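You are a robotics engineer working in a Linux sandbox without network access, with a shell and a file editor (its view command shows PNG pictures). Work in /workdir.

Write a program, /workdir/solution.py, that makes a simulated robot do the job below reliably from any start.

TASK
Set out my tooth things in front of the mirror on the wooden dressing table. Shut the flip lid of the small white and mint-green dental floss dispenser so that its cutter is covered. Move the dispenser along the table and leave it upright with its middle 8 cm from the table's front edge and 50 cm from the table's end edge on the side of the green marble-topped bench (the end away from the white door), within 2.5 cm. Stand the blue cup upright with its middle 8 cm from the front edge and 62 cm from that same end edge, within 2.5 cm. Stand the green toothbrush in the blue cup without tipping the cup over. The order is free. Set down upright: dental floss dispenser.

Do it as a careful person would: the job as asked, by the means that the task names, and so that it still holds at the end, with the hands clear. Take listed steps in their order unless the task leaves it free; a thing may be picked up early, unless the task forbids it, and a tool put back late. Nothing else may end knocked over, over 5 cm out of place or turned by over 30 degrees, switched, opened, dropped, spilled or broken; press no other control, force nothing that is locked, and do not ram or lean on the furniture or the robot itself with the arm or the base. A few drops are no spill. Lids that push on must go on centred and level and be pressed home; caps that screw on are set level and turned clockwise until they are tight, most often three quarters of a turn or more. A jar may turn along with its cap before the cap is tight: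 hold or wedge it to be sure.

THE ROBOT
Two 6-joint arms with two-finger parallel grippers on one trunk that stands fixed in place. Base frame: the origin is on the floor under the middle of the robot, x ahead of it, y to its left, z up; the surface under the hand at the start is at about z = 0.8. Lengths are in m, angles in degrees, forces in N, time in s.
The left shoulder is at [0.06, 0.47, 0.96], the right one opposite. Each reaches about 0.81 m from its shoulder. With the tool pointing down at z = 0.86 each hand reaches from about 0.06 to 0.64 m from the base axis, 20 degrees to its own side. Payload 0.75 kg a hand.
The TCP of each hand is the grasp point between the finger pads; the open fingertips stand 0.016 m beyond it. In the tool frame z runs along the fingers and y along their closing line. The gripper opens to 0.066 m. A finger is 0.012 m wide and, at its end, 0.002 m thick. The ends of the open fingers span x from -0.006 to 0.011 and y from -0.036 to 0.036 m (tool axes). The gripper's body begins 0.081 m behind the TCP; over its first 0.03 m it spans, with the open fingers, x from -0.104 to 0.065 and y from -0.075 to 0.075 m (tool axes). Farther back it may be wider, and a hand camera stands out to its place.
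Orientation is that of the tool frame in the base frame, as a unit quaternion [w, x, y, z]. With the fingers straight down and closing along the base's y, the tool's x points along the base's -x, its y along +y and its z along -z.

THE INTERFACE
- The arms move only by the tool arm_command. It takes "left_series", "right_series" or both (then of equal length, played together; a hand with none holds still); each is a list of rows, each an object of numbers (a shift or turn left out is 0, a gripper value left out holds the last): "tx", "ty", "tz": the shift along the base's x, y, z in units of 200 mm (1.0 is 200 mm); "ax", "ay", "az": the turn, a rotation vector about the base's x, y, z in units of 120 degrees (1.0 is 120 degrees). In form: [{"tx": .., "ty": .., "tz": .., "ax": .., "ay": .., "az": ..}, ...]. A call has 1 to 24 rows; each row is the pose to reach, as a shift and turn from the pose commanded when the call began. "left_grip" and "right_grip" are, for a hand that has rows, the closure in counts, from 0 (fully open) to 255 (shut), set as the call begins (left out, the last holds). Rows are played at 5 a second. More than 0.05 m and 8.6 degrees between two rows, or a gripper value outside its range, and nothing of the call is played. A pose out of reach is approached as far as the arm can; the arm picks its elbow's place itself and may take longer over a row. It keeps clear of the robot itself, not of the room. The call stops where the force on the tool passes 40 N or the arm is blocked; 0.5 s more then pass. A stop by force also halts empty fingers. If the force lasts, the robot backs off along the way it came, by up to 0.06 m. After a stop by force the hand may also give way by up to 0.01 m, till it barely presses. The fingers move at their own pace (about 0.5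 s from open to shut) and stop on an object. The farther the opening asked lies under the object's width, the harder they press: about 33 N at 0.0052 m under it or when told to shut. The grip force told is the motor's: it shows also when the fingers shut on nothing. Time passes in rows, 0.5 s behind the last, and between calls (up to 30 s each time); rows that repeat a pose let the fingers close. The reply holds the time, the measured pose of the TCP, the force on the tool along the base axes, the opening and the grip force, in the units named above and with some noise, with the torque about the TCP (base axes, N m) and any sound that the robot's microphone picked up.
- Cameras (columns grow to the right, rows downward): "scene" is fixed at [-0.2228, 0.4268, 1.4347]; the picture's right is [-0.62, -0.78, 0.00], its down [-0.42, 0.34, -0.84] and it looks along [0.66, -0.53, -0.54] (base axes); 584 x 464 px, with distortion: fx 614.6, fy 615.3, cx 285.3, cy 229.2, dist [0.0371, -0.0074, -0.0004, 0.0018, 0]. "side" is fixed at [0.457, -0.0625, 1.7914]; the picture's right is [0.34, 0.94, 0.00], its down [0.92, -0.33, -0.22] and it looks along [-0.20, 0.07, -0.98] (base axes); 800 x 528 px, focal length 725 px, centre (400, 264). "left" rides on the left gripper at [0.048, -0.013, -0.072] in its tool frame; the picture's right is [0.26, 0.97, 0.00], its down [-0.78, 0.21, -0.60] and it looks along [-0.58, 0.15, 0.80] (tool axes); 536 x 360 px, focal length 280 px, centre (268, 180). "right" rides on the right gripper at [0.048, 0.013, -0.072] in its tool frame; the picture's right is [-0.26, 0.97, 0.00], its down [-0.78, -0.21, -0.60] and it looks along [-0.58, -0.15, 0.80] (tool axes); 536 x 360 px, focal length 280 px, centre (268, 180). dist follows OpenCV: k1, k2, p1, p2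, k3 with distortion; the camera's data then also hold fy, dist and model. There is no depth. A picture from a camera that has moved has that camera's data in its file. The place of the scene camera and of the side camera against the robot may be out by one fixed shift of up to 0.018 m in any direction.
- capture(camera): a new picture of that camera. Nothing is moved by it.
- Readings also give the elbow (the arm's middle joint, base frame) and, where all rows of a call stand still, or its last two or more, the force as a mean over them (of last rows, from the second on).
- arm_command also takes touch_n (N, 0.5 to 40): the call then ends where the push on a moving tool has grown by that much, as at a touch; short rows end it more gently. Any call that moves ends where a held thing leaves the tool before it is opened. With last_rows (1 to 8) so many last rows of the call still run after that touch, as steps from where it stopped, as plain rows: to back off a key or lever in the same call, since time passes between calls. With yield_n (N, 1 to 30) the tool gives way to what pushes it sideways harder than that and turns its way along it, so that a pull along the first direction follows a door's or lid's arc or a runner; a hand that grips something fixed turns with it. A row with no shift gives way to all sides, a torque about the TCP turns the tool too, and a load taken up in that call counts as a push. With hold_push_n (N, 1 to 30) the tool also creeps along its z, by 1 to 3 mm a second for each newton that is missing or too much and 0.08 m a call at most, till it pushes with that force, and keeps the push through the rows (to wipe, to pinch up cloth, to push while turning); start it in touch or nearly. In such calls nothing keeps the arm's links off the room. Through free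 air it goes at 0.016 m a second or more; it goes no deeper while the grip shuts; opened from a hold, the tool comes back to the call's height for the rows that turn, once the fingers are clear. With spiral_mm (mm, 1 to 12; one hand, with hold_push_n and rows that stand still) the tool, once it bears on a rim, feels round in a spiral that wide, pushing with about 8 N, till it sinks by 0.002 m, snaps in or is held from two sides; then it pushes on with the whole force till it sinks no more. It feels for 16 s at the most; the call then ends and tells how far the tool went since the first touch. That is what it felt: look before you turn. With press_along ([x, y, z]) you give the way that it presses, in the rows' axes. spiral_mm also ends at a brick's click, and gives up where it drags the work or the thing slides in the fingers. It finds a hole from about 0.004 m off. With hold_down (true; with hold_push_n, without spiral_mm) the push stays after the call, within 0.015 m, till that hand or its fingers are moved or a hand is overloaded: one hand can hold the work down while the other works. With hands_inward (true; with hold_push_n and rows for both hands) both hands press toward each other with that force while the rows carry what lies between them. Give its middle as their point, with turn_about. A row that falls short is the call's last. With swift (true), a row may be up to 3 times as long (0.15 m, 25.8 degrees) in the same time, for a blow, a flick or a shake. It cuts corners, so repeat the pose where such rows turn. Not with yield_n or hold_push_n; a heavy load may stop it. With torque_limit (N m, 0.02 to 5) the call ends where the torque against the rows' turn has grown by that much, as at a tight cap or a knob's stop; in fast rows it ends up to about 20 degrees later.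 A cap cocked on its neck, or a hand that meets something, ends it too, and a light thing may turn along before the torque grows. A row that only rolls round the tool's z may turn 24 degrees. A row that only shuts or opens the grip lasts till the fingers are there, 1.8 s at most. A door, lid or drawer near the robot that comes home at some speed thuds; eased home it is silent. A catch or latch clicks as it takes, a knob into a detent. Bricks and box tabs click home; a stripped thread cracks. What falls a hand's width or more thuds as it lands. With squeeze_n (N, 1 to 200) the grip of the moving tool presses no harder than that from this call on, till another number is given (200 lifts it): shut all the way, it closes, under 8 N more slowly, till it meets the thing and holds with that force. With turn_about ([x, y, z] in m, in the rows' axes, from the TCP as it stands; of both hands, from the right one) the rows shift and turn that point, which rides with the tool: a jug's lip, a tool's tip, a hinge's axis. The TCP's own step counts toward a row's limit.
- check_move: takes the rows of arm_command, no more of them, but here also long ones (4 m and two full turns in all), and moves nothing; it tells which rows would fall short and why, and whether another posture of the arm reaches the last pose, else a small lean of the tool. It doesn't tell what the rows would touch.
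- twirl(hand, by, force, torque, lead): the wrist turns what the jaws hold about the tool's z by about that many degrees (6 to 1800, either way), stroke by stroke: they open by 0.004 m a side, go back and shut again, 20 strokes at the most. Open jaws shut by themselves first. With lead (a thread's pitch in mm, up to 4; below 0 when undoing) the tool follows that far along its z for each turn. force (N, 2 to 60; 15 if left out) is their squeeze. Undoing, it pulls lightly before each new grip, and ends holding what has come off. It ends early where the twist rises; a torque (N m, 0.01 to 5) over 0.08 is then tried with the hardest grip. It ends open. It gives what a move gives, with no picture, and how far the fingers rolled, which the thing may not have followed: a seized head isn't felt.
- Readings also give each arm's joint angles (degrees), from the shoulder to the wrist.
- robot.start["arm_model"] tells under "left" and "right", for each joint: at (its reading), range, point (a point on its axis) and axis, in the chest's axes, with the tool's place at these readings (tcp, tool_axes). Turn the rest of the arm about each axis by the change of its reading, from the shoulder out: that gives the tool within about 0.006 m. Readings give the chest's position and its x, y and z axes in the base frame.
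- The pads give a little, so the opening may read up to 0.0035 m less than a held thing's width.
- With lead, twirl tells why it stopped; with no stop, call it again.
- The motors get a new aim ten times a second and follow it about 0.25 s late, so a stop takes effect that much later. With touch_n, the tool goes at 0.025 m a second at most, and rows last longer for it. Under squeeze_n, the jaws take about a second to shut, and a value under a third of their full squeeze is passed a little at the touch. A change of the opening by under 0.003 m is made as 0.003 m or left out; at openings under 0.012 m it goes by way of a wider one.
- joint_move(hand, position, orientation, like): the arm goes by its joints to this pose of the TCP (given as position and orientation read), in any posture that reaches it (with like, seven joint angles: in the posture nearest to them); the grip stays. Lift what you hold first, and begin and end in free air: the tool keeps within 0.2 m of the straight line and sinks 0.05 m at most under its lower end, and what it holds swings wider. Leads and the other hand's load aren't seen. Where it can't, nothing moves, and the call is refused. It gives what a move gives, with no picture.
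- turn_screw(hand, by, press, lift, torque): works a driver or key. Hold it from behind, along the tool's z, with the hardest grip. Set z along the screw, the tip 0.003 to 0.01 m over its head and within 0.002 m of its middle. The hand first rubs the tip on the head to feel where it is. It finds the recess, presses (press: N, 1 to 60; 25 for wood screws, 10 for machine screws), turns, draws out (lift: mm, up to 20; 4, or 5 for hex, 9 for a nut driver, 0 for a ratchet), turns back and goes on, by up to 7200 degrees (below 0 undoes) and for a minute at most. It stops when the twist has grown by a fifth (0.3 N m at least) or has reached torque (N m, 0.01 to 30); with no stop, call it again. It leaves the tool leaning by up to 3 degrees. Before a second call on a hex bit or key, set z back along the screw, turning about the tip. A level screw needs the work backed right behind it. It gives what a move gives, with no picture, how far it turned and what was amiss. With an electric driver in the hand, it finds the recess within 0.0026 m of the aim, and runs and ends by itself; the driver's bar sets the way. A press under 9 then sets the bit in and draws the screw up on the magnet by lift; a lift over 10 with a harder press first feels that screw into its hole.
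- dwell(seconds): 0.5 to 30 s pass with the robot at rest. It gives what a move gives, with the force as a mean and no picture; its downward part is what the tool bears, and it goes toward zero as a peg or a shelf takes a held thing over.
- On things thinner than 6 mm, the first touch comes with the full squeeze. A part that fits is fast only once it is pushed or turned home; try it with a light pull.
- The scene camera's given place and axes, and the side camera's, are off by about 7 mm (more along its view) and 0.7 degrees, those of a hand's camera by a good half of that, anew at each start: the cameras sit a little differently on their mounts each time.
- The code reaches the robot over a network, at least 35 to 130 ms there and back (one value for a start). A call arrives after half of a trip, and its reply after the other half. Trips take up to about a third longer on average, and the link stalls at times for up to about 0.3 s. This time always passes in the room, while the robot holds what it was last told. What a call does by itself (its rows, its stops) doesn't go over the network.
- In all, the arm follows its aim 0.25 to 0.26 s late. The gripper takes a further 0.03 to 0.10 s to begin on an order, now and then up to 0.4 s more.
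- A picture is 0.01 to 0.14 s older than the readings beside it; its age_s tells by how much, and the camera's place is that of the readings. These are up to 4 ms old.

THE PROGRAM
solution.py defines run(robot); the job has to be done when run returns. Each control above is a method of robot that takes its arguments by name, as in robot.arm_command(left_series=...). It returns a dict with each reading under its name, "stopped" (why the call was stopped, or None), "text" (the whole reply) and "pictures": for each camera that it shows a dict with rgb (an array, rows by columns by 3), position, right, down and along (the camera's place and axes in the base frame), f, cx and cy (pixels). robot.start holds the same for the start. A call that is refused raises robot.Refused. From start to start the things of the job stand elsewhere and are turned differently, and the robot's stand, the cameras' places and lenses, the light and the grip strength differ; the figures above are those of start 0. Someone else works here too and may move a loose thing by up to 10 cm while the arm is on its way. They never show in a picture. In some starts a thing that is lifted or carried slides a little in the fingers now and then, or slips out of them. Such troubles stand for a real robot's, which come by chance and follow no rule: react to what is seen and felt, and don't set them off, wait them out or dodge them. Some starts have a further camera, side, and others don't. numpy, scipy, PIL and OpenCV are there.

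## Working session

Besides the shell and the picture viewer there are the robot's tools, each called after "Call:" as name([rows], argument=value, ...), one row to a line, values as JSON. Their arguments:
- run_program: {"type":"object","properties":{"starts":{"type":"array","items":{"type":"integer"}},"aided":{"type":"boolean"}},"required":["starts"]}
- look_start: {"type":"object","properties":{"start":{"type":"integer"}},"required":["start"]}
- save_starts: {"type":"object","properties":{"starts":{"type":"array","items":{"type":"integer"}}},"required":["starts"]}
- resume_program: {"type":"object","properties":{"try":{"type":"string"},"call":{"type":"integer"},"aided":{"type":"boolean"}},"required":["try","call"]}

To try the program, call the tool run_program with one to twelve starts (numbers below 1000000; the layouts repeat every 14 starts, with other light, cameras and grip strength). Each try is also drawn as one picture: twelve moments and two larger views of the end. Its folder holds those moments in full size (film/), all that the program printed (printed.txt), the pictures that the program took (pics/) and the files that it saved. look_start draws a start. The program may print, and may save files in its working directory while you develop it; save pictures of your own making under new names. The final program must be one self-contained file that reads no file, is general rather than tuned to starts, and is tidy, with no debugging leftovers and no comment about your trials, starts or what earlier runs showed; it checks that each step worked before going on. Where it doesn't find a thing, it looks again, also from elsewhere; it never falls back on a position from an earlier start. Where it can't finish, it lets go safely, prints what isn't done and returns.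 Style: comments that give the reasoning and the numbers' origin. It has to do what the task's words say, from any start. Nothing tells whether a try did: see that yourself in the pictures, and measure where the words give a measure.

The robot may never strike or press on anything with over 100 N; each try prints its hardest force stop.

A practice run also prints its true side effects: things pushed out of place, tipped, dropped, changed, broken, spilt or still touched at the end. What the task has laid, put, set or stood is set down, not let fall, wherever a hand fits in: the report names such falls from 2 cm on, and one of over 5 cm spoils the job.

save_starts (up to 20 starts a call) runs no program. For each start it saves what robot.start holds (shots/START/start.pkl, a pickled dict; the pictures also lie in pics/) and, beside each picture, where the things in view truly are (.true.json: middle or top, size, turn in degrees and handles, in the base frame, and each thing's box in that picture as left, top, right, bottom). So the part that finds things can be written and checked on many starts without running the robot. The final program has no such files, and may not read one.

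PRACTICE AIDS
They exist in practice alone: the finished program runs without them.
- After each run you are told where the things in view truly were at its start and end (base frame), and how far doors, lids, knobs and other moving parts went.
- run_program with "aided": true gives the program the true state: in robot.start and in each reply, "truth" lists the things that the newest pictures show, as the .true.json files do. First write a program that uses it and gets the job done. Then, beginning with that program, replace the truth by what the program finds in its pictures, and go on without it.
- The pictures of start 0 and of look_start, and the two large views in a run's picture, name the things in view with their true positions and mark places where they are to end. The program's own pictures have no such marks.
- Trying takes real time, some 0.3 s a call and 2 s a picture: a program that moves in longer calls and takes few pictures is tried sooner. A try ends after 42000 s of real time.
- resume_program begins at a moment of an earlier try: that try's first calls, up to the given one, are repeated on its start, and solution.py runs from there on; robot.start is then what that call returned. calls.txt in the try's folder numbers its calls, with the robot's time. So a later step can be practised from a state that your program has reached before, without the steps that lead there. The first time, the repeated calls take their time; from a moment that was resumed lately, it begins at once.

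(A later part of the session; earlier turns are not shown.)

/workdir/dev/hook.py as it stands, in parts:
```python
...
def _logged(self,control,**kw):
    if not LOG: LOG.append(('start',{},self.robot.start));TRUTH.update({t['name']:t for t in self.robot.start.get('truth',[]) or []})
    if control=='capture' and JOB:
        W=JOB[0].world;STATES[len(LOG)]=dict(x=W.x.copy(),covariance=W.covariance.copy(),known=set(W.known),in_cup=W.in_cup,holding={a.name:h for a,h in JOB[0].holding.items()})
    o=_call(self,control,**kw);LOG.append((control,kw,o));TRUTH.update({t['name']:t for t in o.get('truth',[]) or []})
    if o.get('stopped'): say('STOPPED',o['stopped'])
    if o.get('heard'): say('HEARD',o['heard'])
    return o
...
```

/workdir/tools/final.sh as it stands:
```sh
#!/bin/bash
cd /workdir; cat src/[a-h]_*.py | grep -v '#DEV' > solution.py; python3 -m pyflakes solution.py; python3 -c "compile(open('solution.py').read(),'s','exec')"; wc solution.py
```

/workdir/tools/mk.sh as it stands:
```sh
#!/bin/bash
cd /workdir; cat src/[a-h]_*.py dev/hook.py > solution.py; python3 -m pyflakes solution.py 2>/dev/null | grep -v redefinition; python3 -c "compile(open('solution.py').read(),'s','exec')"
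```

Call:
resume_program(try="022_start104", call=177, aided=true)

```text
start 104: the program crashed; ended at 258 s after 1 calls; force stops 0; side effects: none; picture: runs/025_start104/film.png
truly, at the start (base frame, m): dental floss box lid middle [0.346, -0.068, 0.842], turned to 110.0 degrees (shut 0.0, open 130.0); dental floss box middle [0.352, -0.053, 0.818], turned 159.0 degrees; dressing table top [0.362, -0.16, 0.8], turned -90.0 degrees; rinse cup middle [0.448, -0.204, 0.843], turned -125.0 degrees; toothbrush middle [0.436, 0.061, 0.808], turned 96.0 degrees; curling iron switch middle [0.396, -0.33, 0.841], slid to 0.0 (shut 0.0, open 0.022); hair wax jar lid middle [0.4, 0.282, 0.843], turned -91.0 degrees; mirror face middle [0.623, 0.0, 1.035], turned to 0.0 degrees (shut 0.0, open 40.0); hair wax jar middle [0.4, 0.282, 0.823], turned -91.0 degrees; nail polish bottle cap middle [0.574, -0.178, 0.855], turned -85.0 degrees; curling iron middle [0.513, -0.33, 0.821], turned 0.0 degrees; nail polish bottle cap middle [0.574, -0.142, 0.855], turned -82.0 degrees; curling iron clamp middle [0.546, -0.33, 0.844], turned to -0.0 degrees (shut 0.0, open 25.0); claw hair clip jaw middle [0.396, 0.362, 0.815], turned to -0.0 degrees (shut 0.0, open 38.0); heated roller set switch middle [0.528, 0.29, 0.841], slid to 0.0 (shut 0.0, open 0.016); lighted mirror dial middle [0.586, 0.0, 0.835], turned to 0.0 degrees (shut 0.0, open 120.0)
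truly, at the end (base frame, m): dental floss box lid middle [0.357, 0.054, 0.842], turned to -0.0 degrees (shut 0.0, open 130.0); dental floss box middle [0.357, 0.054, 0.818], turned 179.0 degrees; dressing table top [0.362, -0.16, 0.8], turned -90.0 degrees; rinse cup middle [0.351, -0.064, 0.843], turned -126.0 degrees; toothbrush middle [0.524, 0.072, 0.808], turned 91.0 degrees; hair wax jar lid middle [0.4, 0.282, 0.843], turned -91.0 degrees; hair wax jar middle [0.4, 0.282, 0.823], turned -91.0 degrees; mirror face middle [0.623, 0.0, 1.035], turned to 0.0 degrees (shut 0.0, open 40.0); lighted mirror dial middle [0.586, 0.0, 0.835], turned to 0.0 degrees (shut 0.0, open 120.0); heated roller set switch middle [0.528, 0.29, 0.841], slid to 0.0 (shut 0.0, open 0.016); claw hair clip jaw middle [0.396, 0.362, 0.815], turned to -0.0 degrees (shut 0.0, open 38.0); heated roller middle [0.577, 0.274, 0.861], turned -90.0 degrees; curling iron switch middle [0.396, -0.33, 0.841], slid to 0.0 (shut 0.0, open 0.022); claw hair clip middle [0.416, 0.361, 0.822], turned -92.0 degrees; lighted mirror middle [0.622, 0.0, 0.918], turned -90.0 degrees; nail polish bottle cap middle [0.574, -0.142, 0.855], turned -82.0 degrees
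truly, parts that move: dental floss box lid turns from 0 (shut) to 130 (open) degrees: 110 at the start, -0 to 110 on the way, -0 at the end; curling iron switch slides from 0 (shut) to 22 (open) mm: 0 at the start, 0 to 0 on the way, 0 at the end; mirror face turns from 0 (shut) to 40 (open) degrees: 0 at the start, 0 to 0 on the way, 0 at the end; curling iron clamp turns from 0 (shut) to 25 (open) degrees: -0 at the start, -0 to -0 on the way, -0 at the end; claw hair clip jaw turns from 0 (shut) to 38 (open) degrees: -0 at the start, -0 to -0 on the way, -0 at the end; heated roller set switch slides from 0 (shut) to 16 (open) mm: 0 at the start, 0 to 0 on the way, 0 at the end; lighted mirror dial turns from 0 (shut) to 120 (open) degrees: 0 at the start, 0 to 0 on the way, 0 at the end; hair dryer switch slides from 0 (shut) to 24 (open) mm: -0 at the start, -0 to -0 on the way, -0 at the end
Traceback (most recent call last):
  File "solution.py", line 1534, in run
    try: _run(robot)
         ~~~~^^^^^^^
  File "solution.py", line 1484, in run
    job = Job(robot)
  File "solution.py", line 1515, in g
    r=f(self,*a,**k)
  File "solution.py", line 1036, in __init__
    self.link = Link(robot)
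                ~~~~^^^^^^^
  File "solution.py", line 1543, in _li2
    pics={c:self.call('capture',camera=c)['pictures'][c] for c in ('left','right')}
            ~~~~~~~~~^^^^^^^^^^^^^^^^^^^^
  File "solution.py", line 1500, in _logged
    W=JOB[0].world;STATES[len(LOG)]=dict(x=W.x.copy(),covariance=W.covariance.copy(),known=set(W.known),in_cup=W.in_cup,holding={a.name:h for a,h in JOB[0].holding.items()})
      ^^^^^^^^^^^^
AttributeError: 'Job' object has no attribute 'world'. Did you mean: 'work'?
```

Call:
resume_program(try="022_start106", call=197, aided=true)

```text
start 106: the program crashed; ended at 300 s after 1 calls; force stops 0; side effects: none; picture: runs/026_start106/film.png
truly, at the start (base frame, m): dental floss box lid middle [0.371, -0.071, 0.842], turned to 110.0 degrees (shut 0.0, open 130.0); dental floss box middle [0.384, -0.06, 0.818], turned 131.0 degrees; dressing table top [0.362, -0.16, 0.8], turned -90.0 degrees; rinse cup middle [0.397, -0.18, 0.843], turned 27.0 degrees; toothbrush middle [0.451, 0.071, 0.808], turned 91.0 degrees; curling iron switch middle [0.396, -0.33, 0.841], slid to 0.0 (shut 0.0, open 0.022); hair wax jar lid middle [0.4, 0.282, 0.843], turned -91.0 degrees; hair wax jar middle [0.4, 0.282, 0.823], turned -91.0 degrees; nail polish bottle cap middle [0.574, -0.178, 0.855], turned -85.0 degrees; nail polish bottle cap middle [0.574, -0.142, 0.855], turned -82.0 degrees; curling iron middle [0.513, -0.33, 0.821], turned 0.0 degrees; mirror face middle [0.623, 0.0, 1.035], turned to 0.0 degrees (shut 0.0, open 40.0); curling iron clamp middle [0.546, -0.33, 0.844], turned to -0.0 degrees (shut 0.0, open 25.0); nail polish bottle middle [0.574, -0.178, 0.825], turned -85.0 degrees; nail polish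 bottle middle [0.574, -0.142, 0.825], turned -82.0 degrees; nail polish bottle cap middle [0.61, -0.178, 0.855], turned -81.0 degrees
truly, at the end (base frame, m): dental floss box lid middle [0.351, 0.052, 0.842], turned to -0.0 degrees (shut 0.0, open 130.0); dental floss box middle [0.351, 0.053, 0.818], turned 0.0 degrees; dressing table top [0.362, -0.16, 0.8], turned -90.0 degrees; rinse cup middle [0.351, -0.066, 0.843], turned 28.0 degrees; toothbrush middle [0.527, 0.042, 0.808], turned 89.0 degrees; mirror face middle [0.623, 0.0, 1.035], turned to 0.0 degrees (shut 0.0, open 40.0); lighted mirror dial middle [0.586, 0.0, 0.835], turned to 0.0 degrees (shut 0.0, open 120.0); hair wax jar lid middle [0.4, 0.282, 0.843], turned -91.0 degrees; lipstick cap middle [0.36, 0.42, 0.847], turned -94.0 degrees; hair wax jar middle [0.4, 0.282, 0.823], turned -91.0 degrees; nail polish bottle cap middle [0.574, -0.142, 0.855], turned -82.0 degrees; lipstick cap middle [0.391, 0.421, 0.847], turned -89.0 degrees; lighted mirror middle [0.622, 0.0, 0.918], turned -90.0 degrees; nail polish bottle middle [0.574, -0.142, 0.825], turned -82.0 degrees; lipstick middle [0.36, 0.42, 0.832], turned -94.0 degrees; nail polish bottle cap middle [0.574, -0.178, 0.855], turned -85.0 degrees
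truly, parts that move: dental floss box lid turns from 0 (shut) to 130 (open) degrees: 110 at the start, -0 to 110.1 on the way, -0 at the end; curling iron switch slides from 0 (shut) to 22 (open) mm: 0 at the start, 0 to 0 on the way, 0 at the end; mirror face turns from 0 (shut) to 40 (open) degrees: 0 at the start, 0 to 0 on the way, 0 at the end; curling iron clamp turns from 0 (shut) to 25 (open) degrees: -0 at the start, -0 to -0 on the way, -0 at the end; claw hair clip jaw turns from 0 (shut) to 38 (open) degrees: -0 at the start, -0 to -0 on the way, -0 at the end; hair dryer switch slides from 0 (shut) to 24 (open) mm: -0 at the start, -0 to -0 on the way, -0 at the end; heated roller set switch slides from 0 (shut) to 16 (open) mm: 0 at the start, 0 to 0 on the way, 0 at the end; lighted mirror dial turns from 0 (shut) to 120 (open) degrees: 0 at the start, 0 to 0 on the way, 0 at the end
Traceback (most recent call last):
  File "solution.py", line 1534, in run
    try: _run(robot)
         ~~~~^^^^^^^
  File "solution.py", line 1484, in run
    job = Job(robot)
  File "solution.py", line 1515, in g
    r=f(self,*a,**k)
  File "solution.py", line 1036, in __init__
    self.link = Link(robot)
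                ~~~~^^^^^^^
  File "solution.py", line 1543, in _li2
    pics={c:self.call('capture',camera=c)['pictures'][c] for c in ('left','right')}
            ~~~~~~~~~^^^^^^^^^^^^^^^^^^^^
  File "solution.py", line 1500, in _logged
    W=JOB[0].world;STATES[len(LOG)]=dict(x=W.x.copy(),covariance=W.covariance.copy(),known=set(W.known),in_cup=W.in_cup,holding={a.name:h for a,h in JOB[0].holding.items()})
      ^^^^^^^^^^^^
AttributeError: 'Job' object has no attribute 'world'. Did you mean: 'work'?
```

```bash
cd /workdir; sed -i "s/if control=='capture' and JOB:/if control=='capture' and JOB and hasattr(JOB[0],'world'):/" dev/hook.py; bash tools/mk.sh; cat dev/resume.py >> solution.py
```

```text
(no output)
```

Call:
resume_program(try="022_start104", call=177, aided=true)

```text
start 104: the program ran to its end; ended at 454 s after 130 calls; force stops 0; side effects: none; picture: runs/027_start104/film.png
truly, at the start (base frame, m): dental floss box lid middle [0.346, -0.068, 0.842], turned to 110.0 degrees (shut 0.0, open 130.0); dental floss box middle [0.352, -0.053, 0.818], turned 159.0 degrees; dressing table top [0.362, -0.16, 0.8], turned -90.0 degrees; rinse cup middle [0.448, -0.204, 0.843], turned -125.0 degrees; toothbrush middle [0.436, 0.061, 0.808], turned 96.0 degrees; curling iron switch middle [0.396, -0.33, 0.841], slid to 0.0 (shut 0.0, open 0.022); hair wax jar lid middle [0.4, 0.282, 0.843], turned -91.0 degrees; mirror face middle [0.623, 0.0, 1.035], turned to 0.0 degrees (shut 0.0, open 40.0); hair wax jar middle [0.4, 0.282, 0.823], turned -91.0 degrees; nail polish bottle cap middle [0.574, -0.178, 0.855], turned -85.0 degrees; curling iron middle [0.513, -0.33, 0.821], turned 0.0 degrees; nail polish bottle cap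 middle [0.574, -0.142, 0.855], turned -82.0 degrees; curling iron clamp middle [0.546, -0.33, 0.844], turned to -0.0 degrees (shut 0.0, open 25.0); claw hair clip jaw middle [0.396, 0.362, 0.815], turned to -0.0 degrees (shut 0.0, open 38.0); heated roller set switch middle [0.528, 0.29, 0.841], slid to 0.0 (shut 0.0, open 0.016); lighted mirror dial middle [0.586, 0.0, 0.835], turned to 0.0 degrees (shut 0.0, open 120.0)
truly, at the end (base frame, m): dental floss box lid middle [0.357, 0.054, 0.842], turned to -0.0 degrees (shut 0.0, open 130.0); dental floss box middle [0.357, 0.054, 0.818], turned 179.0 degrees; dressing table top [0.362, -0.16, 0.8], turned -90.0 degrees; rinse cup middle [0.351, -0.065, 0.843], turned -126.0 degrees; toothbrush middle [0.368, -0.081, 0.889], turned -45.0 degrees; lipstick cap middle [0.36, 0.42, 0.847], turned -94.0 degrees; lipstick cap middle [0.391, 0.421, 0.847], turned -89.0 degrees; lipstick middle [0.36, 0.42, 0.832], turned -94.0 degrees; lipstick cap middle [0.42, 0.42, 0.847], turned -84.0 degrees; lipstick middle [0.391, 0.421, 0.832], turned -89.0 degrees; curling iron switch middle [0.396, -0.33, 0.841], slid to 0.0 (shut 0.0, open 0.022); eye shadow compact lid middle [0.39, 0.482, 0.815], turned to -0.0 degrees (shut 0.0, open 115.0); lipstick middle [0.42, 0.42, 0.832], turned -84.0 degrees; hair wax jar lid middle [0.4, 0.282, 0.843], turned -91.0 degrees; claw hair clip jaw middle [0.396, 0.362, 0.815], turned to -0.0 degrees (shut 0.0, open 38.0); eye shadow compact middle [0.391, 0.482, 0.805], turned -89.0 degrees
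truly, parts that move: dental floss box lid turns from 0 (shut) to 130 (open) degrees: 110 at the start, -0 to 110 on the way, -0 at the end; curling iron switch slides from 0 (shut) to 22 (open) mm: 0 at the start, 0 to 0 on the way, 0 at the end; mirror face turns from 0 (shut) to 40 (open) degrees: 0 at the start, 0 to 0 on the way, 0 at the end; curling iron clamp turns from 0 (shut) to 25 (open) degrees: -0 at the start, -0 to -0 on the way, -0 at the end; claw hair clip jaw turns from 0 (shut) to 38 (open) degrees: -0 at the start, -0 to -0 on the way, -0 at the end; heated roller set switch slides from 0 (shut) to 16 (open) mm: 0 at the start, 0 to 0 on the way, 0 at the end; lighted mirror dial turns from 0 (shut) to 120 (open) degrees: 0 at the start, 0 to 0 on the way, 0 at the end; center dresser drawer slides from 0 (shut) to 328 (open) mm: 0 at the start, 0 to 0 on the way, 0 at the end
The tooth things are set out.
```

Call:
resume_program(try="022_start106", call=197, aided=true)

```text
start 106: the program ran to its end; ended at 496 s after 130 calls; force stops 0; side effects: none; picture: runs/028_start106/film.png
truly, at the start (base frame, m): dental floss box lid middle [0.371, -0.071, 0.842], turned to 110.0 degrees (shut 0.0, open 130.0); dental floss box middle [0.384, -0.06, 0.818], turned 131.0 degrees; dressing table top [0.362, -0.16, 0.8], turned -90.0 degrees; rinse cup middle [0.397, -0.18, 0.843], turned 27.0 degrees; toothbrush middle [0.451, 0.071, 0.808], turned 91.0 degrees; curling iron switch middle [0.396, -0.33, 0.841], slid to 0.0 (shut 0.0, open 0.022); hair wax jar lid middle [0.4, 0.282, 0.843], turned -91.0 degrees; hair wax jar middle [0.4, 0.282, 0.823], turned -91.0 degrees; nail polish bottle cap middle [0.574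, -0.178, 0.855], turned -85.0 degrees; nail polish bottle cap middle [0.574, -0.142, 0.855], turned -82.0 degrees; curling iron middle [0.513, -0.33, 0.821], turned 0.0 degrees; mirror face middle [0.623, 0.0, 1.035], turned to 0.0 degrees (shut 0.0, open 40.0); curling iron clamp middle [0.546, -0.33, 0.844], turned to -0.0 degrees (shut 0.0, open 25.0); nail polish bottle middle [0.574, -0.178, 0.825], turned -85.0 degrees; nail polish bottle middle [0.574, -0.142, 0.825], turned -82.0 degrees; nail polish bottle cap middle [0.61, -0.178, 0.855], turned -81.0 degrees
truly, at the end (base frame, m): dental floss box lid middle [0.351, 0.052, 0.842], turned to -0.0 degrees (shut 0.0, open 130.0); dental floss box middle [0.351, 0.053, 0.818], turned 0.0 degrees; dressing table top [0.362, -0.16, 0.8], turned -90.0 degrees; rinse cup middle [0.352, -0.066, 0.843], turned 27.0 degrees; toothbrush middle [0.369, -0.083, 0.889], turned -43.0 degrees; lipstick cap middle [0.36, 0.42, 0.847], turned -94.0 degrees; lipstick middle [0.36, 0.42, 0.832], turned -94.0 degrees; curling iron switch middle [0.396, -0.33, 0.841], slid to 0.0 (shut 0.0, open 0.022); hair wax jar lid middle [0.4, 0.282, 0.843], turned -91.0 degrees; claw hair clip jaw middle [0.396, 0.362, 0.815], turned to -0.0 degrees (shut 0.0, open 38.0); claw hair clip middle [0.416, 0.361, 0.822], turned -92.0 degrees; hair wax jar middle [0.4, 0.282, 0.823], turned -91.0 degrees; hair dryer switch middle [0.393, -0.656, 0.843], slid to -0.0 (shut 0.0, open 0.024); curling iron middle [0.513, -0.33, 0.821], turned 0.0 degrees; hair dryer middle [0.434, -0.602, 0.837], turned -90.0 degrees; heated roller set switch middle [0.528, 0.29, 0.841], slid to 0.0 (shut 0.0, open 0.016)
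truly, parts that move: dental floss box lid turns from 0 (shut) to 130 (open) degrees: 110 at the start, -0 to 110 on the way, -0 at the end; curling iron switch slides from 0 (shut) to 22 (open) mm: 0 at the start, 0 to 0 on the way, 0 at the end; mirror face turns from 0 (shut) to 40 (open) degrees: 0 at the start, 0 to 0 on the way, 0 at the end; curling iron clamp turns from 0 (shut) to 25 (open) degrees: -0 at the start, -0 to -0 on the way, -0 at the end; lighted mirror dial turns from 0 (shut) to 120 (open) degrees: 0 at the start, 0 to 0 on the way, 0 at the end; eye shadow compact lid turns from 0 (shut) to 115 (open) degrees: -0 at the start, -0 to -0 on the way, -0 at the end; claw hair clip jaw turns from 0 (shut) to 38 (open) degrees: -0 at the start, -0 to -0 on the way, -0 at the end; hair dryer switch slides from 0 (shut) to 24 (open) mm: -0 at the start, -0 to -0 on the way, -0 at the end
The tooth things are set out.
```

```bash
cd /workdir; for r in 027_start104 028_start106; do echo "## $r"; grep -v '^    ' runs/$r/dev.txt | cut -c1-260; done
```

```text
## 027_start104
[34] mount [ 0.1 -1.7  5.6] 1.0
[56] mount [-0.2  1.8  2.1] 0.9895833333333334
[56] edge 0.27600000000000013 65.06849765777588
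[56] edge 0.5600000000000002 52.389575242996216
[56] surveyed {'dispenser': array([ 356.0,   60.0]), 'cup': array([356.0, -60.0])} [-1.0  0.3  0.0  3.6 -1.4  1.2 -0.4  0.0 -0.6  1.5 -1.1  0.8] 8s 
[56] == stand_brush
[56] plan brush 0s NONE
[56] plan brush 0s ('dispenser',) True NONE
[56] plan brush 0s ('cup',) True NONE
[56] plan brush 0s ('dispenser', 'cup') True NONE
[61]  look left 0s  brush [528.2  74.4  91.7   2.4  -0.0] [0.524, 0.072, 0.808] 91.0 0
[63]  look left 0s  brush [527.5  74.6  91.7  -3.1   0.0] [0.524, 0.072, 0.808] 91.0 0
[69] grip left brush gap 0.01 err [ 1.1  1.0  0.0]
[81]  look left 2s lost:{'brush'} 
[81] == find brush
[86]  look left 2s  brush [474.0  72.1  91.9  -0.8   0.0] [0.469, 0.07, 0.808] 92.0 0
[86] == stand_brush
[86] plan brush 1s left head -88 tilt 30 to [370.5 -76.9 895.4 -45.0] lift None
[93]  look left 1s  dispenser [360.6  57.8 179.9  -3.1   0.0] [0.357, 0.054, 0.818] 179.0 0 | brush [ 473.1   72.3   91.8    3.8    0.0] [0.469, 0.07, 0.808] 92.0 0
[95]  look left 0s  brush [ 473.0   72.4   91.7    3.6    0.0] [0.469, 0.07, 0.808] 92.0 0
[100] grip left brush gap 0.01 err [ 2.4  2.7 -0.2]
[105]  look right 0s lost:{'brush'} cup [354.1 -61.7   0.0   0.0   0.0] [0.351, -0.064, 0.843] -126.0 0
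[105] true_grasp [ 0.0  0.0  1.0  1.0  1.0]  ['cup'] dist 0.25 mid off [ 7.6  4.6 -0.8]
[116] == inspect
[121]  look right 0s  cup [354.1 -61.8   0.0   0.0   0.0] [0.351, -0.065, 0.843] -126.0 0 | dispenser [360.1  57.2 179.9  -3.2   0.0] [0.357, 0.054, 0.818] 179.0 0
[121] standing False 0.0 [0.368, -0.081, 0.889] -45.0 60
[128]  look left 0s  dispenser [360.1  57.1 179.8  -3.0   0.0] [0.357, 0.054, 0.818] 179.0 0 | cup [354.1 -61.9   0.0   0.0   0.0] [0.351, -0.065, 0.843] -126.0 0 | brush [ 378.6 -227.6  282.7   -0.7   -0.0] [0.368, -0.081, 0.889] -45.0 60
[128] standing True 1.0 [0.368, -0.081, 0.889] -45.0 60
[130] END []
## 028_start106
[36] mount [-0.1 -0.4 -2.8] 0.7916666666666666
[58] mount [ 1.7 -0.7 -9.0] 0.9895833333333334
[58] edge 0.2640000000000001 56.66795027256012
[58] edge 0.5580000000000002 71.49085891246796
[58] surveyed {'dispenser': array([ 344.0,   58.0]), 'cup': array([344.0, -62.0])} [ 0.7 -0.2  0.5 -0.9  2.4 -0.3  0.3 -0.2  0.4  0.1  0.6 -1.2] 10s 
[58] == stand_brush
[58] plan brush 0s NONE
[58] plan brush 0s ('dispenser',) True NONE
[58] plan brush 0s ('cup',) True NONE
[58] plan brush 0s ('dispenser', 'cup') True NONE
[65]  look left 1s  brush [521.1  45.8  89.6  -1.0   0.0] [0.527, 0.042, 0.808] 89.0 0
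[67]  look left 0s  brush [ 520.5   45.9   89.7    0.3    0.0] [0.527, 0.042, 0.808] 89.0 0
[74] grip left brush gap 0.01 err [ 2.0  1.2 -1.4]
[86]  look left 0s  brush [473.2  42.2 101.8  -0.9  -0.0] [0.479, 0.037, 0.808] 101.0 0
[86] == stand_brush
[86] plan brush 2s left head -78 tilt 30 to [361.6 -79.6 895.4 -45.0] lift None
[92]  look left 0s  dispenser [344.7  56.0   0.4  -4.2   0.0] [0.351, 0.053, 0.818] 0.0 0 | brush [473.6  41.1 101.7  -0.3  -0.0] [0.479, 0.037, 0.808] 101.0 0
[94]  look left 0s  brush [ 473.6   41.0  101.7    0.4    0.0] [0.479, 0.037, 0.808] 101.0 0
[101] grip left brush gap 0.01 err [ 0.4 -0.9 -1.4]
[106]  look right 0s lost:{'brush'} cup [346.4 -63.1   0.0   0.0   0.0] [0.351, -0.066, 0.843] 28.0 0
[106] true_grasp [-2.0 -4.0  1.0  1.0  0.9]  ['cup'] dist 0.26 mid off [-2.9 -0.1 -0.6]
[116] == inspect
[121]  look right 0s  cup [346.3 -63.2   0.0   0.0   0.0] [0.352, -0.066, 0.843] 27.0 0 | dispenser [345.0  56.4   0.4  -4.1   0.0] [0.351, 0.053, 0.818] 0.0 0
[121] standing False 0.0 [0.369, -0.083, 0.889] -43.0 60
[128]  look left 0s  dispenser [345.0  56.2   0.4  -4.0   0.0] [0.351, 0.053, 0.818] 0.0 0 | cup [346.4 -63.5   0.0   0.0   0.0] [0.352, -0.066, 0.843] 27.0 0 | brush [ 374.8 -234.8  284.4   -1.4   -0.0] [0.369, -0.083, 0.889] -43.0 60
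[128] standing True 1.0 [0.369, -0.083, 0.889] -43.0 60
[130] END []
```

View /workdir/runs/028_start106/film.png

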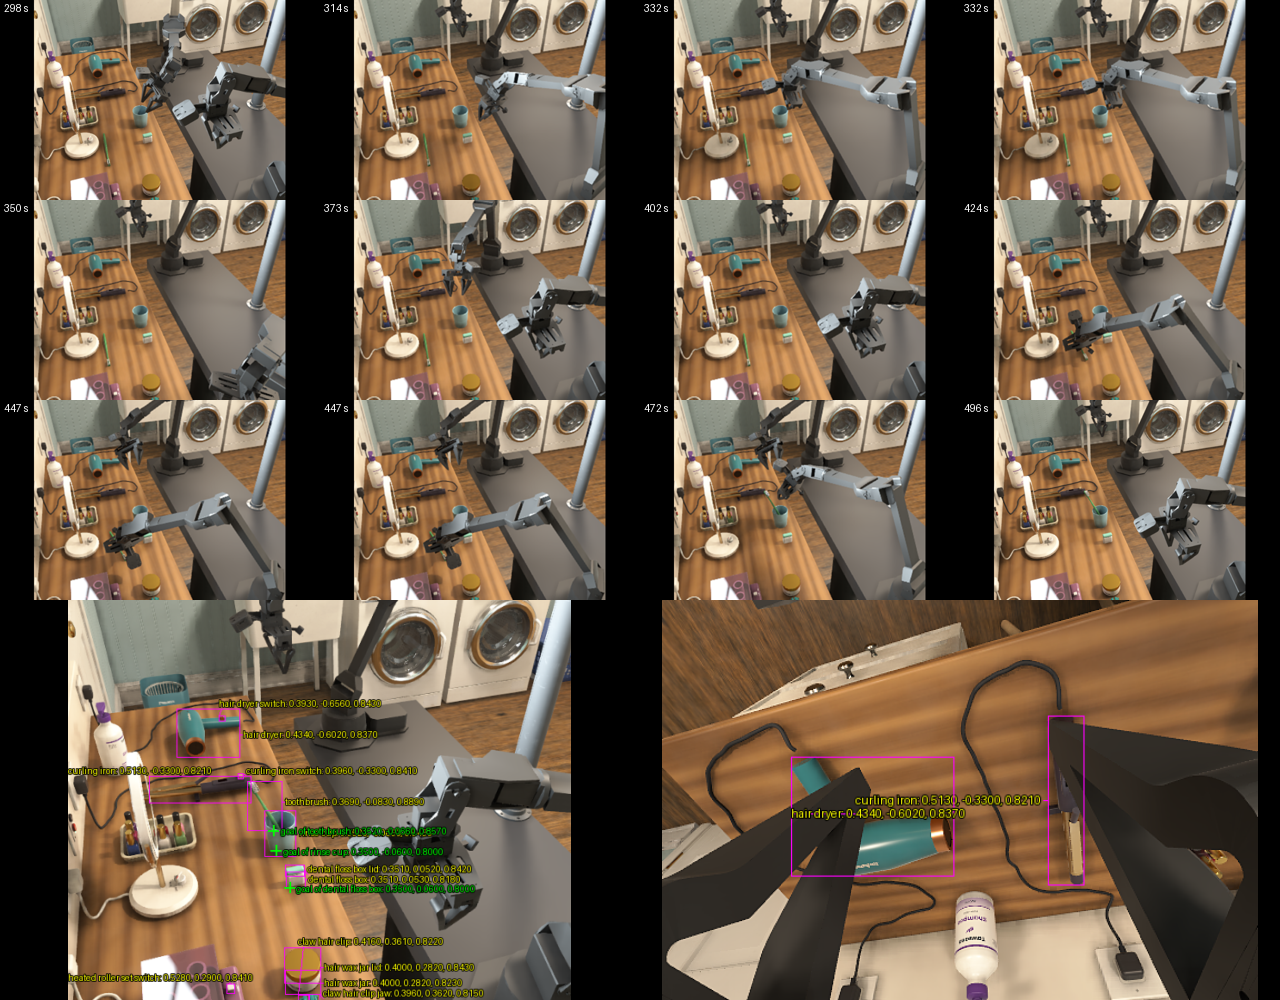

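```bash
cd /workdir; bash tools/final.sh; cp solution.py dev/final_v2.py; grep -n "say(\|note(\|truth\|open(" solution.py; awk 'length>130' solution.py | wc -l
```

```text
 1475  9480 78530 solution.py
0
python3.13: No module named pyflakes
```

Call:
run_program(starts=[112,113,114,115,116,117,118,119,120,121,122,123])

```text
start 112: the program ran to its end; ended at 352 s after 230 calls; force stops 0; side effects: none; picture: runs/029_start112/film.png
truly, at the start (base frame, m): dental floss box lid middle [0.367, 0.019, 0.842], turned to 110.0 degrees (shut 0.0, open 130.0); dental floss box middle [0.382, 0.012, 0.818], turned 66.0 degrees; dressing table top [0.362, -0.06, 0.8], turned -90.0 degrees; rinse cup middle [0.378, -0.079, 0.843], turned -162.0 degrees; toothbrush middle [0.43, 0.141, 0.808], turned 100.0 degrees; hair wax jar lid middle [0.4, 0.382, 0.843], turned -91.0 degrees; curling iron switch middle [0.396, -0.23, 0.841], slid to 0.0 (shut 0.0, open 0.022); hair wax jar middle [0.4, 0.382, 0.823], turned -91.0 degrees; mirror face middle [0.623, 0.1, 1.035], turned to 0.0 degrees (shut 0.0, open 40.0); heated roller set switch middle [0.528, 0.39, 0.841], slid to 0.0 (shut 0.0, open 0.016); heated roller middle [0.577, 0.374, 0.861], turned -90.0 degrees; claw hair clip jaw middle [0.396, 0.462, 0.815], turned to -0.0 degrees (shut 0.0, open 38.0); claw hair clip middle [0.416, 0.461, 0.822], turned -92.0 degrees; lighted mirror dial middle [0.586, 0.1, 0.835], turned to 0.0 degrees (shut 0.0, open 120.0); curling iron middle [0.513, -0.23, 0.821], turned 0.0 degrees; heated roller middle [0.577, 0.418, 0.861], turned -90.0 degrees
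truly, at the end (base frame, m): dental floss box lid middle [0.354, 0.159, 0.842], turned to -0.0 degrees (shut 0.0, open 130.0); dental floss box middle [0.354, 0.159, 0.818], turned 179.0 degrees; dressing table top [0.362, -0.06, 0.8], turned -90.0 degrees; rinse cup middle [0.354, 0.039, 0.843], turned -157.0 degrees; toothbrush middle [0.377, 0.045, 0.888], turned 11.0 degrees; lipstick cap middle [0.36, 0.52, 0.847], turned -94.0 degrees; hair wax jar lid middle [0.4, 0.382, 0.843], turned -91.0 degrees; lipstick cap middle [0.39, 0.522, 0.847], turned -89.0 degrees; hair wax jar middle [0.4, 0.382, 0.823], turned -91.0 degrees; lipstick cap middle [0.42, 0.52, 0.847], turned -84.0 degrees; claw hair clip jaw middle [0.396, 0.462, 0.815], turned to -0.0 degrees (shut 0.0, open 38.0); hair dryer switch middle [0.393, -0.556, 0.843], slid to -0.0 (shut 0.0, open 0.024); lipstick middle [0.39, 0.522, 0.832], turned -89.0 degrees; claw hair clip middle [0.416, 0.461, 0.822], turned -92.0 degrees; lipstick middle [0.42, 0.52, 0.832], turned -84.0 degrees; curling iron switch middle [0.396, -0.23, 0.841], slid to 0.0 (shut 0.0, open 0.022)
truly, parts that move: dental floss box lid turns from 0 (shut) to 130 (open) degrees: 110 at the start, -0 to 110.1 on the way, -0 at the end; curling iron switch slides from 0 (shut) to 22 (open) mm: 0 at the start, 0 to 0 on the way, 0 at the end; mirror face turns from 0 (shut) to 40 (open) degrees: 0 at the start, 0 to 0 on the way, 0 at the end; heated roller set switch slides from 0 (shut) to 16 (open) mm: 0 at the start, 0 to 0 on the way, 0 at the end; claw hair clip jaw turns from 0 (shut) to 38 (open) degrees: -0 at the start, -0 to -0 on the way, -0 at the end; lighted mirror dial turns from 0 (shut) to 120 (open) degrees: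 0 at the start, 0 to 0 on the way, 0 at the end; hair dryer switch slides from 0 (shut) to 24 (open) mm: -0 at the start, -0 to -0 on the way, -0 at the end; center dresser drawer slides from 0 (shut) to 328 (open) mm: 0 at the start, 0 to 0 on the way, 0 at the end
The tooth things are set out.

start 113: the program ran to its end; ended at 378 s after 255 calls; force stops 0; side effects: none; picture: runs/029_start113/film.png
truly, at the start (base frame, m): dental floss box lid middle [0.366, -0.201, 0.842], turned to 110.0 degrees (shut 0.0, open 130.0); dental floss box middle [0.382, -0.2, 0.818], turned 93.0 degrees; dressing table top [0.362, -0.16, 0.8], turned -90.0 degrees; rinse cup middle [0.408, -0.092, 0.843], turned -164.0 degrees; toothbrush middle [0.435, 0.087, 0.808], turned -80.0 degrees; curling iron switch middle [0.396, -0.33, 0.841], slid to 0.0 (shut 0.0, open 0.022); mirror face middle [0.623, 0.0, 1.035], turned to 0.0 degrees (shut 0.0, open 40.0); curling iron middle [0.513, -0.33, 0.821], turned 0.0 degrees; curling iron clamp middle [0.546, -0.33, 0.844], turned to -0.0 degrees (shut 0.0, open 25.0); hair wax jar lid middle [0.4, 0.282, 0.843], turned -91.0 degrees; nail polish bottle cap middle [0.574, -0.178, 0.855], turned -85.0 degrees; lighted mirror dial middle [0.586, 0.0, 0.835], turned to 0.0 degrees (shut 0.0, open 120.0); nail polish bottle cap middle [0.574, -0.142, 0.855], turned -82.0 degrees; hair wax jar middle [0.4, 0.282, 0.823], turned -91.0 degrees; curling iron cord middle [0.548, -0.379, 0.809]; nail polish bottle middle [0.574, -0.178, 0.825], turned -85.0 degrees
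truly, at the end (base frame, m): dental floss box lid middle [0.353, 0.062, 0.842], turned to -0.0 degrees (shut 0.0, open 130.0); dental floss box middle [0.353, 0.061, 0.818], turned 179.0 degrees; dressing table top [0.362, -0.16, 0.8], turned -90.0 degrees; rinse cup middle [0.35, -0.055, 0.843], turned -162.0 degrees; toothbrush middle [0.338, -0.076, 0.888], turned -121.0 degrees; lipstick cap middle [0.36, 0.42, 0.847], turned -94.0 degrees; lipstick cap middle [0.391, 0.421, 0.847], turned -89.0 degrees; lipstick middle [0.36, 0.42, 0.832], turned -94.0 degrees; lipstick cap middle [0.42, 0.42, 0.847], turned -84.0 degrees; lipstick middle [0.391, 0.421, 0.832], turned -89.0 degrees; curling iron switch middle [0.396, -0.33, 0.841], slid to 0.0 (shut 0.0, open 0.022); eye shadow compact lid middle [0.39, 0.482, 0.815], turned to -0.0 degrees (shut 0.0, open 115.0); lipstick middle [0.42, 0.42, 0.832], turned -84.0 degrees; hair wax jar lid middle [0.4, 0.282, 0.843], turned -91.0 degrees; claw hair clip jaw middle [0.396, 0.362, 0.815], turned to -0.0 degrees (shut 0.0, open 38.0); eye shadow compact middle [0.391, 0.482, 0.805], turned -89.0 degrees
truly, parts that move: dental floss box lid turns from 0 (shut) to 130 (open) degrees: 110 at the start, 0 to 110.1 on the way, -0 at the end; curling iron switch slides from 0 (shut) to 22 (open) mm: 0 at the start, 0 to 0 on the way, 0 at the end; mirror face turns from 0 (shut) to 40 (open) degrees: 0 at the start, 0 to 0 on the way, 0 at the end; curling iron clamp turns from 0 (shut) to 25 (open) degrees: -0 at the start, -0 to -0 on the way, -0 at the end; lighted mirror dial turns from 0 (shut) to 120 (open) degrees: 0 at the start, 0 to 0 on the way, 0 at the end; hair dryer switch slides from 0 (shut) to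 24 (open) mm: -0 at the start, -0 to -0 on the way, -0 at the end; heated roller set switch slides from 0 (shut) to 16 (open) mm: 0 at the start, 0 to 0 on the way, 0 at the end; claw hair clip jaw turns from 0 (shut) to 38 (open) degrees: -0 at the start, -0 to -0 on the way, -0 at the end
Looking again: the cup is not where it was.
The tooth things are set out.

start 114: the program ran to its end; ended at 344 s after 224 calls; force stops 0; side effects: none; picture: runs/029_start114/film.png
truly, at the start (base frame, m): dental floss box lid middle [0.352, -0.013, 0.842], turned to 110.0 degrees (shut 0.0, open 130.0); dental floss box middle [0.36, 0.001, 0.818], turned 149.0 degrees; dressing table top [0.362, -0.06, 0.8], turned -90.0 degrees; rinse cup middle [0.408, -0.091, 0.843], turned 111.0 degrees; toothbrush middle [0.443, 0.114, 0.808], turned 92.0 degrees; curling iron switch middle [0.396, -0.23, 0.841], slid to 0.0 (shut 0.0, open 0.022); curling iron middle [0.513, -0.23, 0.821], turned 0.0 degrees; mirror face middle [0.623, 0.1, 1.035], turned to 0.0 degrees (shut 0.0, open 40.0); nail polish bottle cap middle [0.574, -0.078, 0.855], turned -85.0 degrees; curling iron clamp middle [0.546, -0.23, 0.844], turned to -0.0 degrees (shut 0.0, open 25.0); nail polish bottle cap middle [0.574, -0.042, 0.855], turned -82.0 degrees; hair wax jar lid middle [0.4, 0.382, 0.843], turned -91.0 degrees; nail polish bottle middle [0.574, -0.078, 0.825], turned -85.0 degrees; nail polish bottle middle [0.574, -0.042, 0.825], turned -82.0 degrees; hair wax jar middle [0.4, 0.382, 0.823], turned -91.0 degrees; nail polish bottle cap middle [0.61, -0.078, 0.855], turned -81.0 degrees
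truly, at the end (base frame, m): dental floss box lid middle [0.353, 0.158, 0.842], turned to -0.0 degrees (shut 0.0, open 130.0); dental floss box middle [0.353, 0.157, 0.818], turned 180.0 degrees; dressing table top [0.362, -0.06, 0.8], turned -90.0 degrees; rinse cup middle [0.355, 0.041, 0.843], turned 110.0 degrees; toothbrush middle [0.379, 0.039, 0.888], turned -5.0 degrees; lipstick cap middle [0.36, 0.52, 0.847], turned -94.0 degrees; hair wax jar lid middle [0.4, 0.382, 0.843], turned -91.0 degrees; lipstick cap middle [0.391, 0.521, 0.847], turned -89.0 degrees; lipstick middle [0.36, 0.52, 0.832], turned -94.0 degrees; lipstick cap middle [0.42, 0.52, 0.847], turned -84.0 degrees; hair wax jar middle [0.4, 0.382, 0.823], turned -91.0 degrees; claw hair clip jaw middle [0.396, 0.462, 0.815], turned to -0.0 degrees (shut 0.0, open 38.0); lipstick middle [0.391, 0.521, 0.832], turned -89.0 degrees; hair dryer switch middle [0.393, -0.556, 0.843], slid to -0.0 (shut 0.0, open 0.024); claw hair clip middle [0.416, 0.461, 0.822], turned -92.0 degrees; lipstick middle [0.42, 0.52, 0.832], turned -84.0 degrees
truly, parts that move: dental floss box lid turns from 0 (shut) to 130 (open) degrees: 110 at the start, -0 to 110.1 on the way, -0 at the end; curling iron switch slides from 0 (shut) to 22 (open) mm: 0 at the start, 0 to 0 on the way, 0 at the end; mirror face turns from 0 (shut) to 40 (open) degrees: 0 at the start, 0 to 0 on the way, 0 at the end; curling iron clamp turns from 0 (shut) to 25 (open) degrees: -0 at the start, -0 to -0 on the way, -0 at the end; hair dryer switch slides from 0 (shut) to 24 (open) mm: -0 at the start, -0 to -0 on the way, -0 at the end; lighted mirror dial turns from 0 (shut) to 120 (open) degrees: 0 at the start, 0 to 0 on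 the way, 0 at the end; center dresser drawer slides from 0 (shut) to 328 (open) mm: 0 at the start, 0 to 0 on the way, 0 at the end; heated roller set switch slides from 0 (shut) to 16 (open) mm: 0 at the start, 0 to 0 on the way, 0 at the end
Looking again: the brush is not in the fingers.
The tooth things are set out.

start 115: the program ran to its end; ended at 286 s after 197 calls; force stops 0; side effects: none; picture: runs/029_start115/film.png
truly, at the start (base frame, m): dental floss box lid middle [0.355, -0.041, 0.842], turned to 110.0 degrees (shut 0.0, open 130.0); dental floss box middle [0.339, -0.037, 0.818], turned -106.0 degrees; dressing table top [0.362, -0.11, 0.8], turned -90.0 degrees; rinse cup middle [0.334, -0.15, 0.843], turned 16.0 degrees; toothbrush middle [0.399, 0.064, 0.808], turned -3.0 degrees; curling iron switch middle [0.396, -0.28, 0.841], slid to 0.0 (shut 0.0, open 0.022); mirror face middle [0.623, 0.05, 1.035], turned to 0.0 degrees (shut 0.0, open 40.0); nail polish bottle cap middle [0.574, -0.128, 0.855], turned -85.0 degrees; nail polish bottle cap middle [0.574, -0.092, 0.855], turned -82.0 degrees; curling iron middle [0.513, -0.28, 0.821], turned 0.0 degrees; hair wax jar lid middle [0.4, 0.332, 0.843], turned -91.0 degrees; nail polish bottle middle [0.574, -0.128, 0.825], turned -85.0 degrees; nail polish bottle middle [0.574, -0.092, 0.825], turned -82.0 degrees; curling iron clamp middle [0.546, -0.28, 0.844], turned to -0.0 degrees (shut 0.0, open 25.0); hair wax jar middle [0.4, 0.332, 0.823], turned -91.0 degrees; nail polish bottle cap middle [0.61, -0.128, 0.855], turned -81.0 degrees
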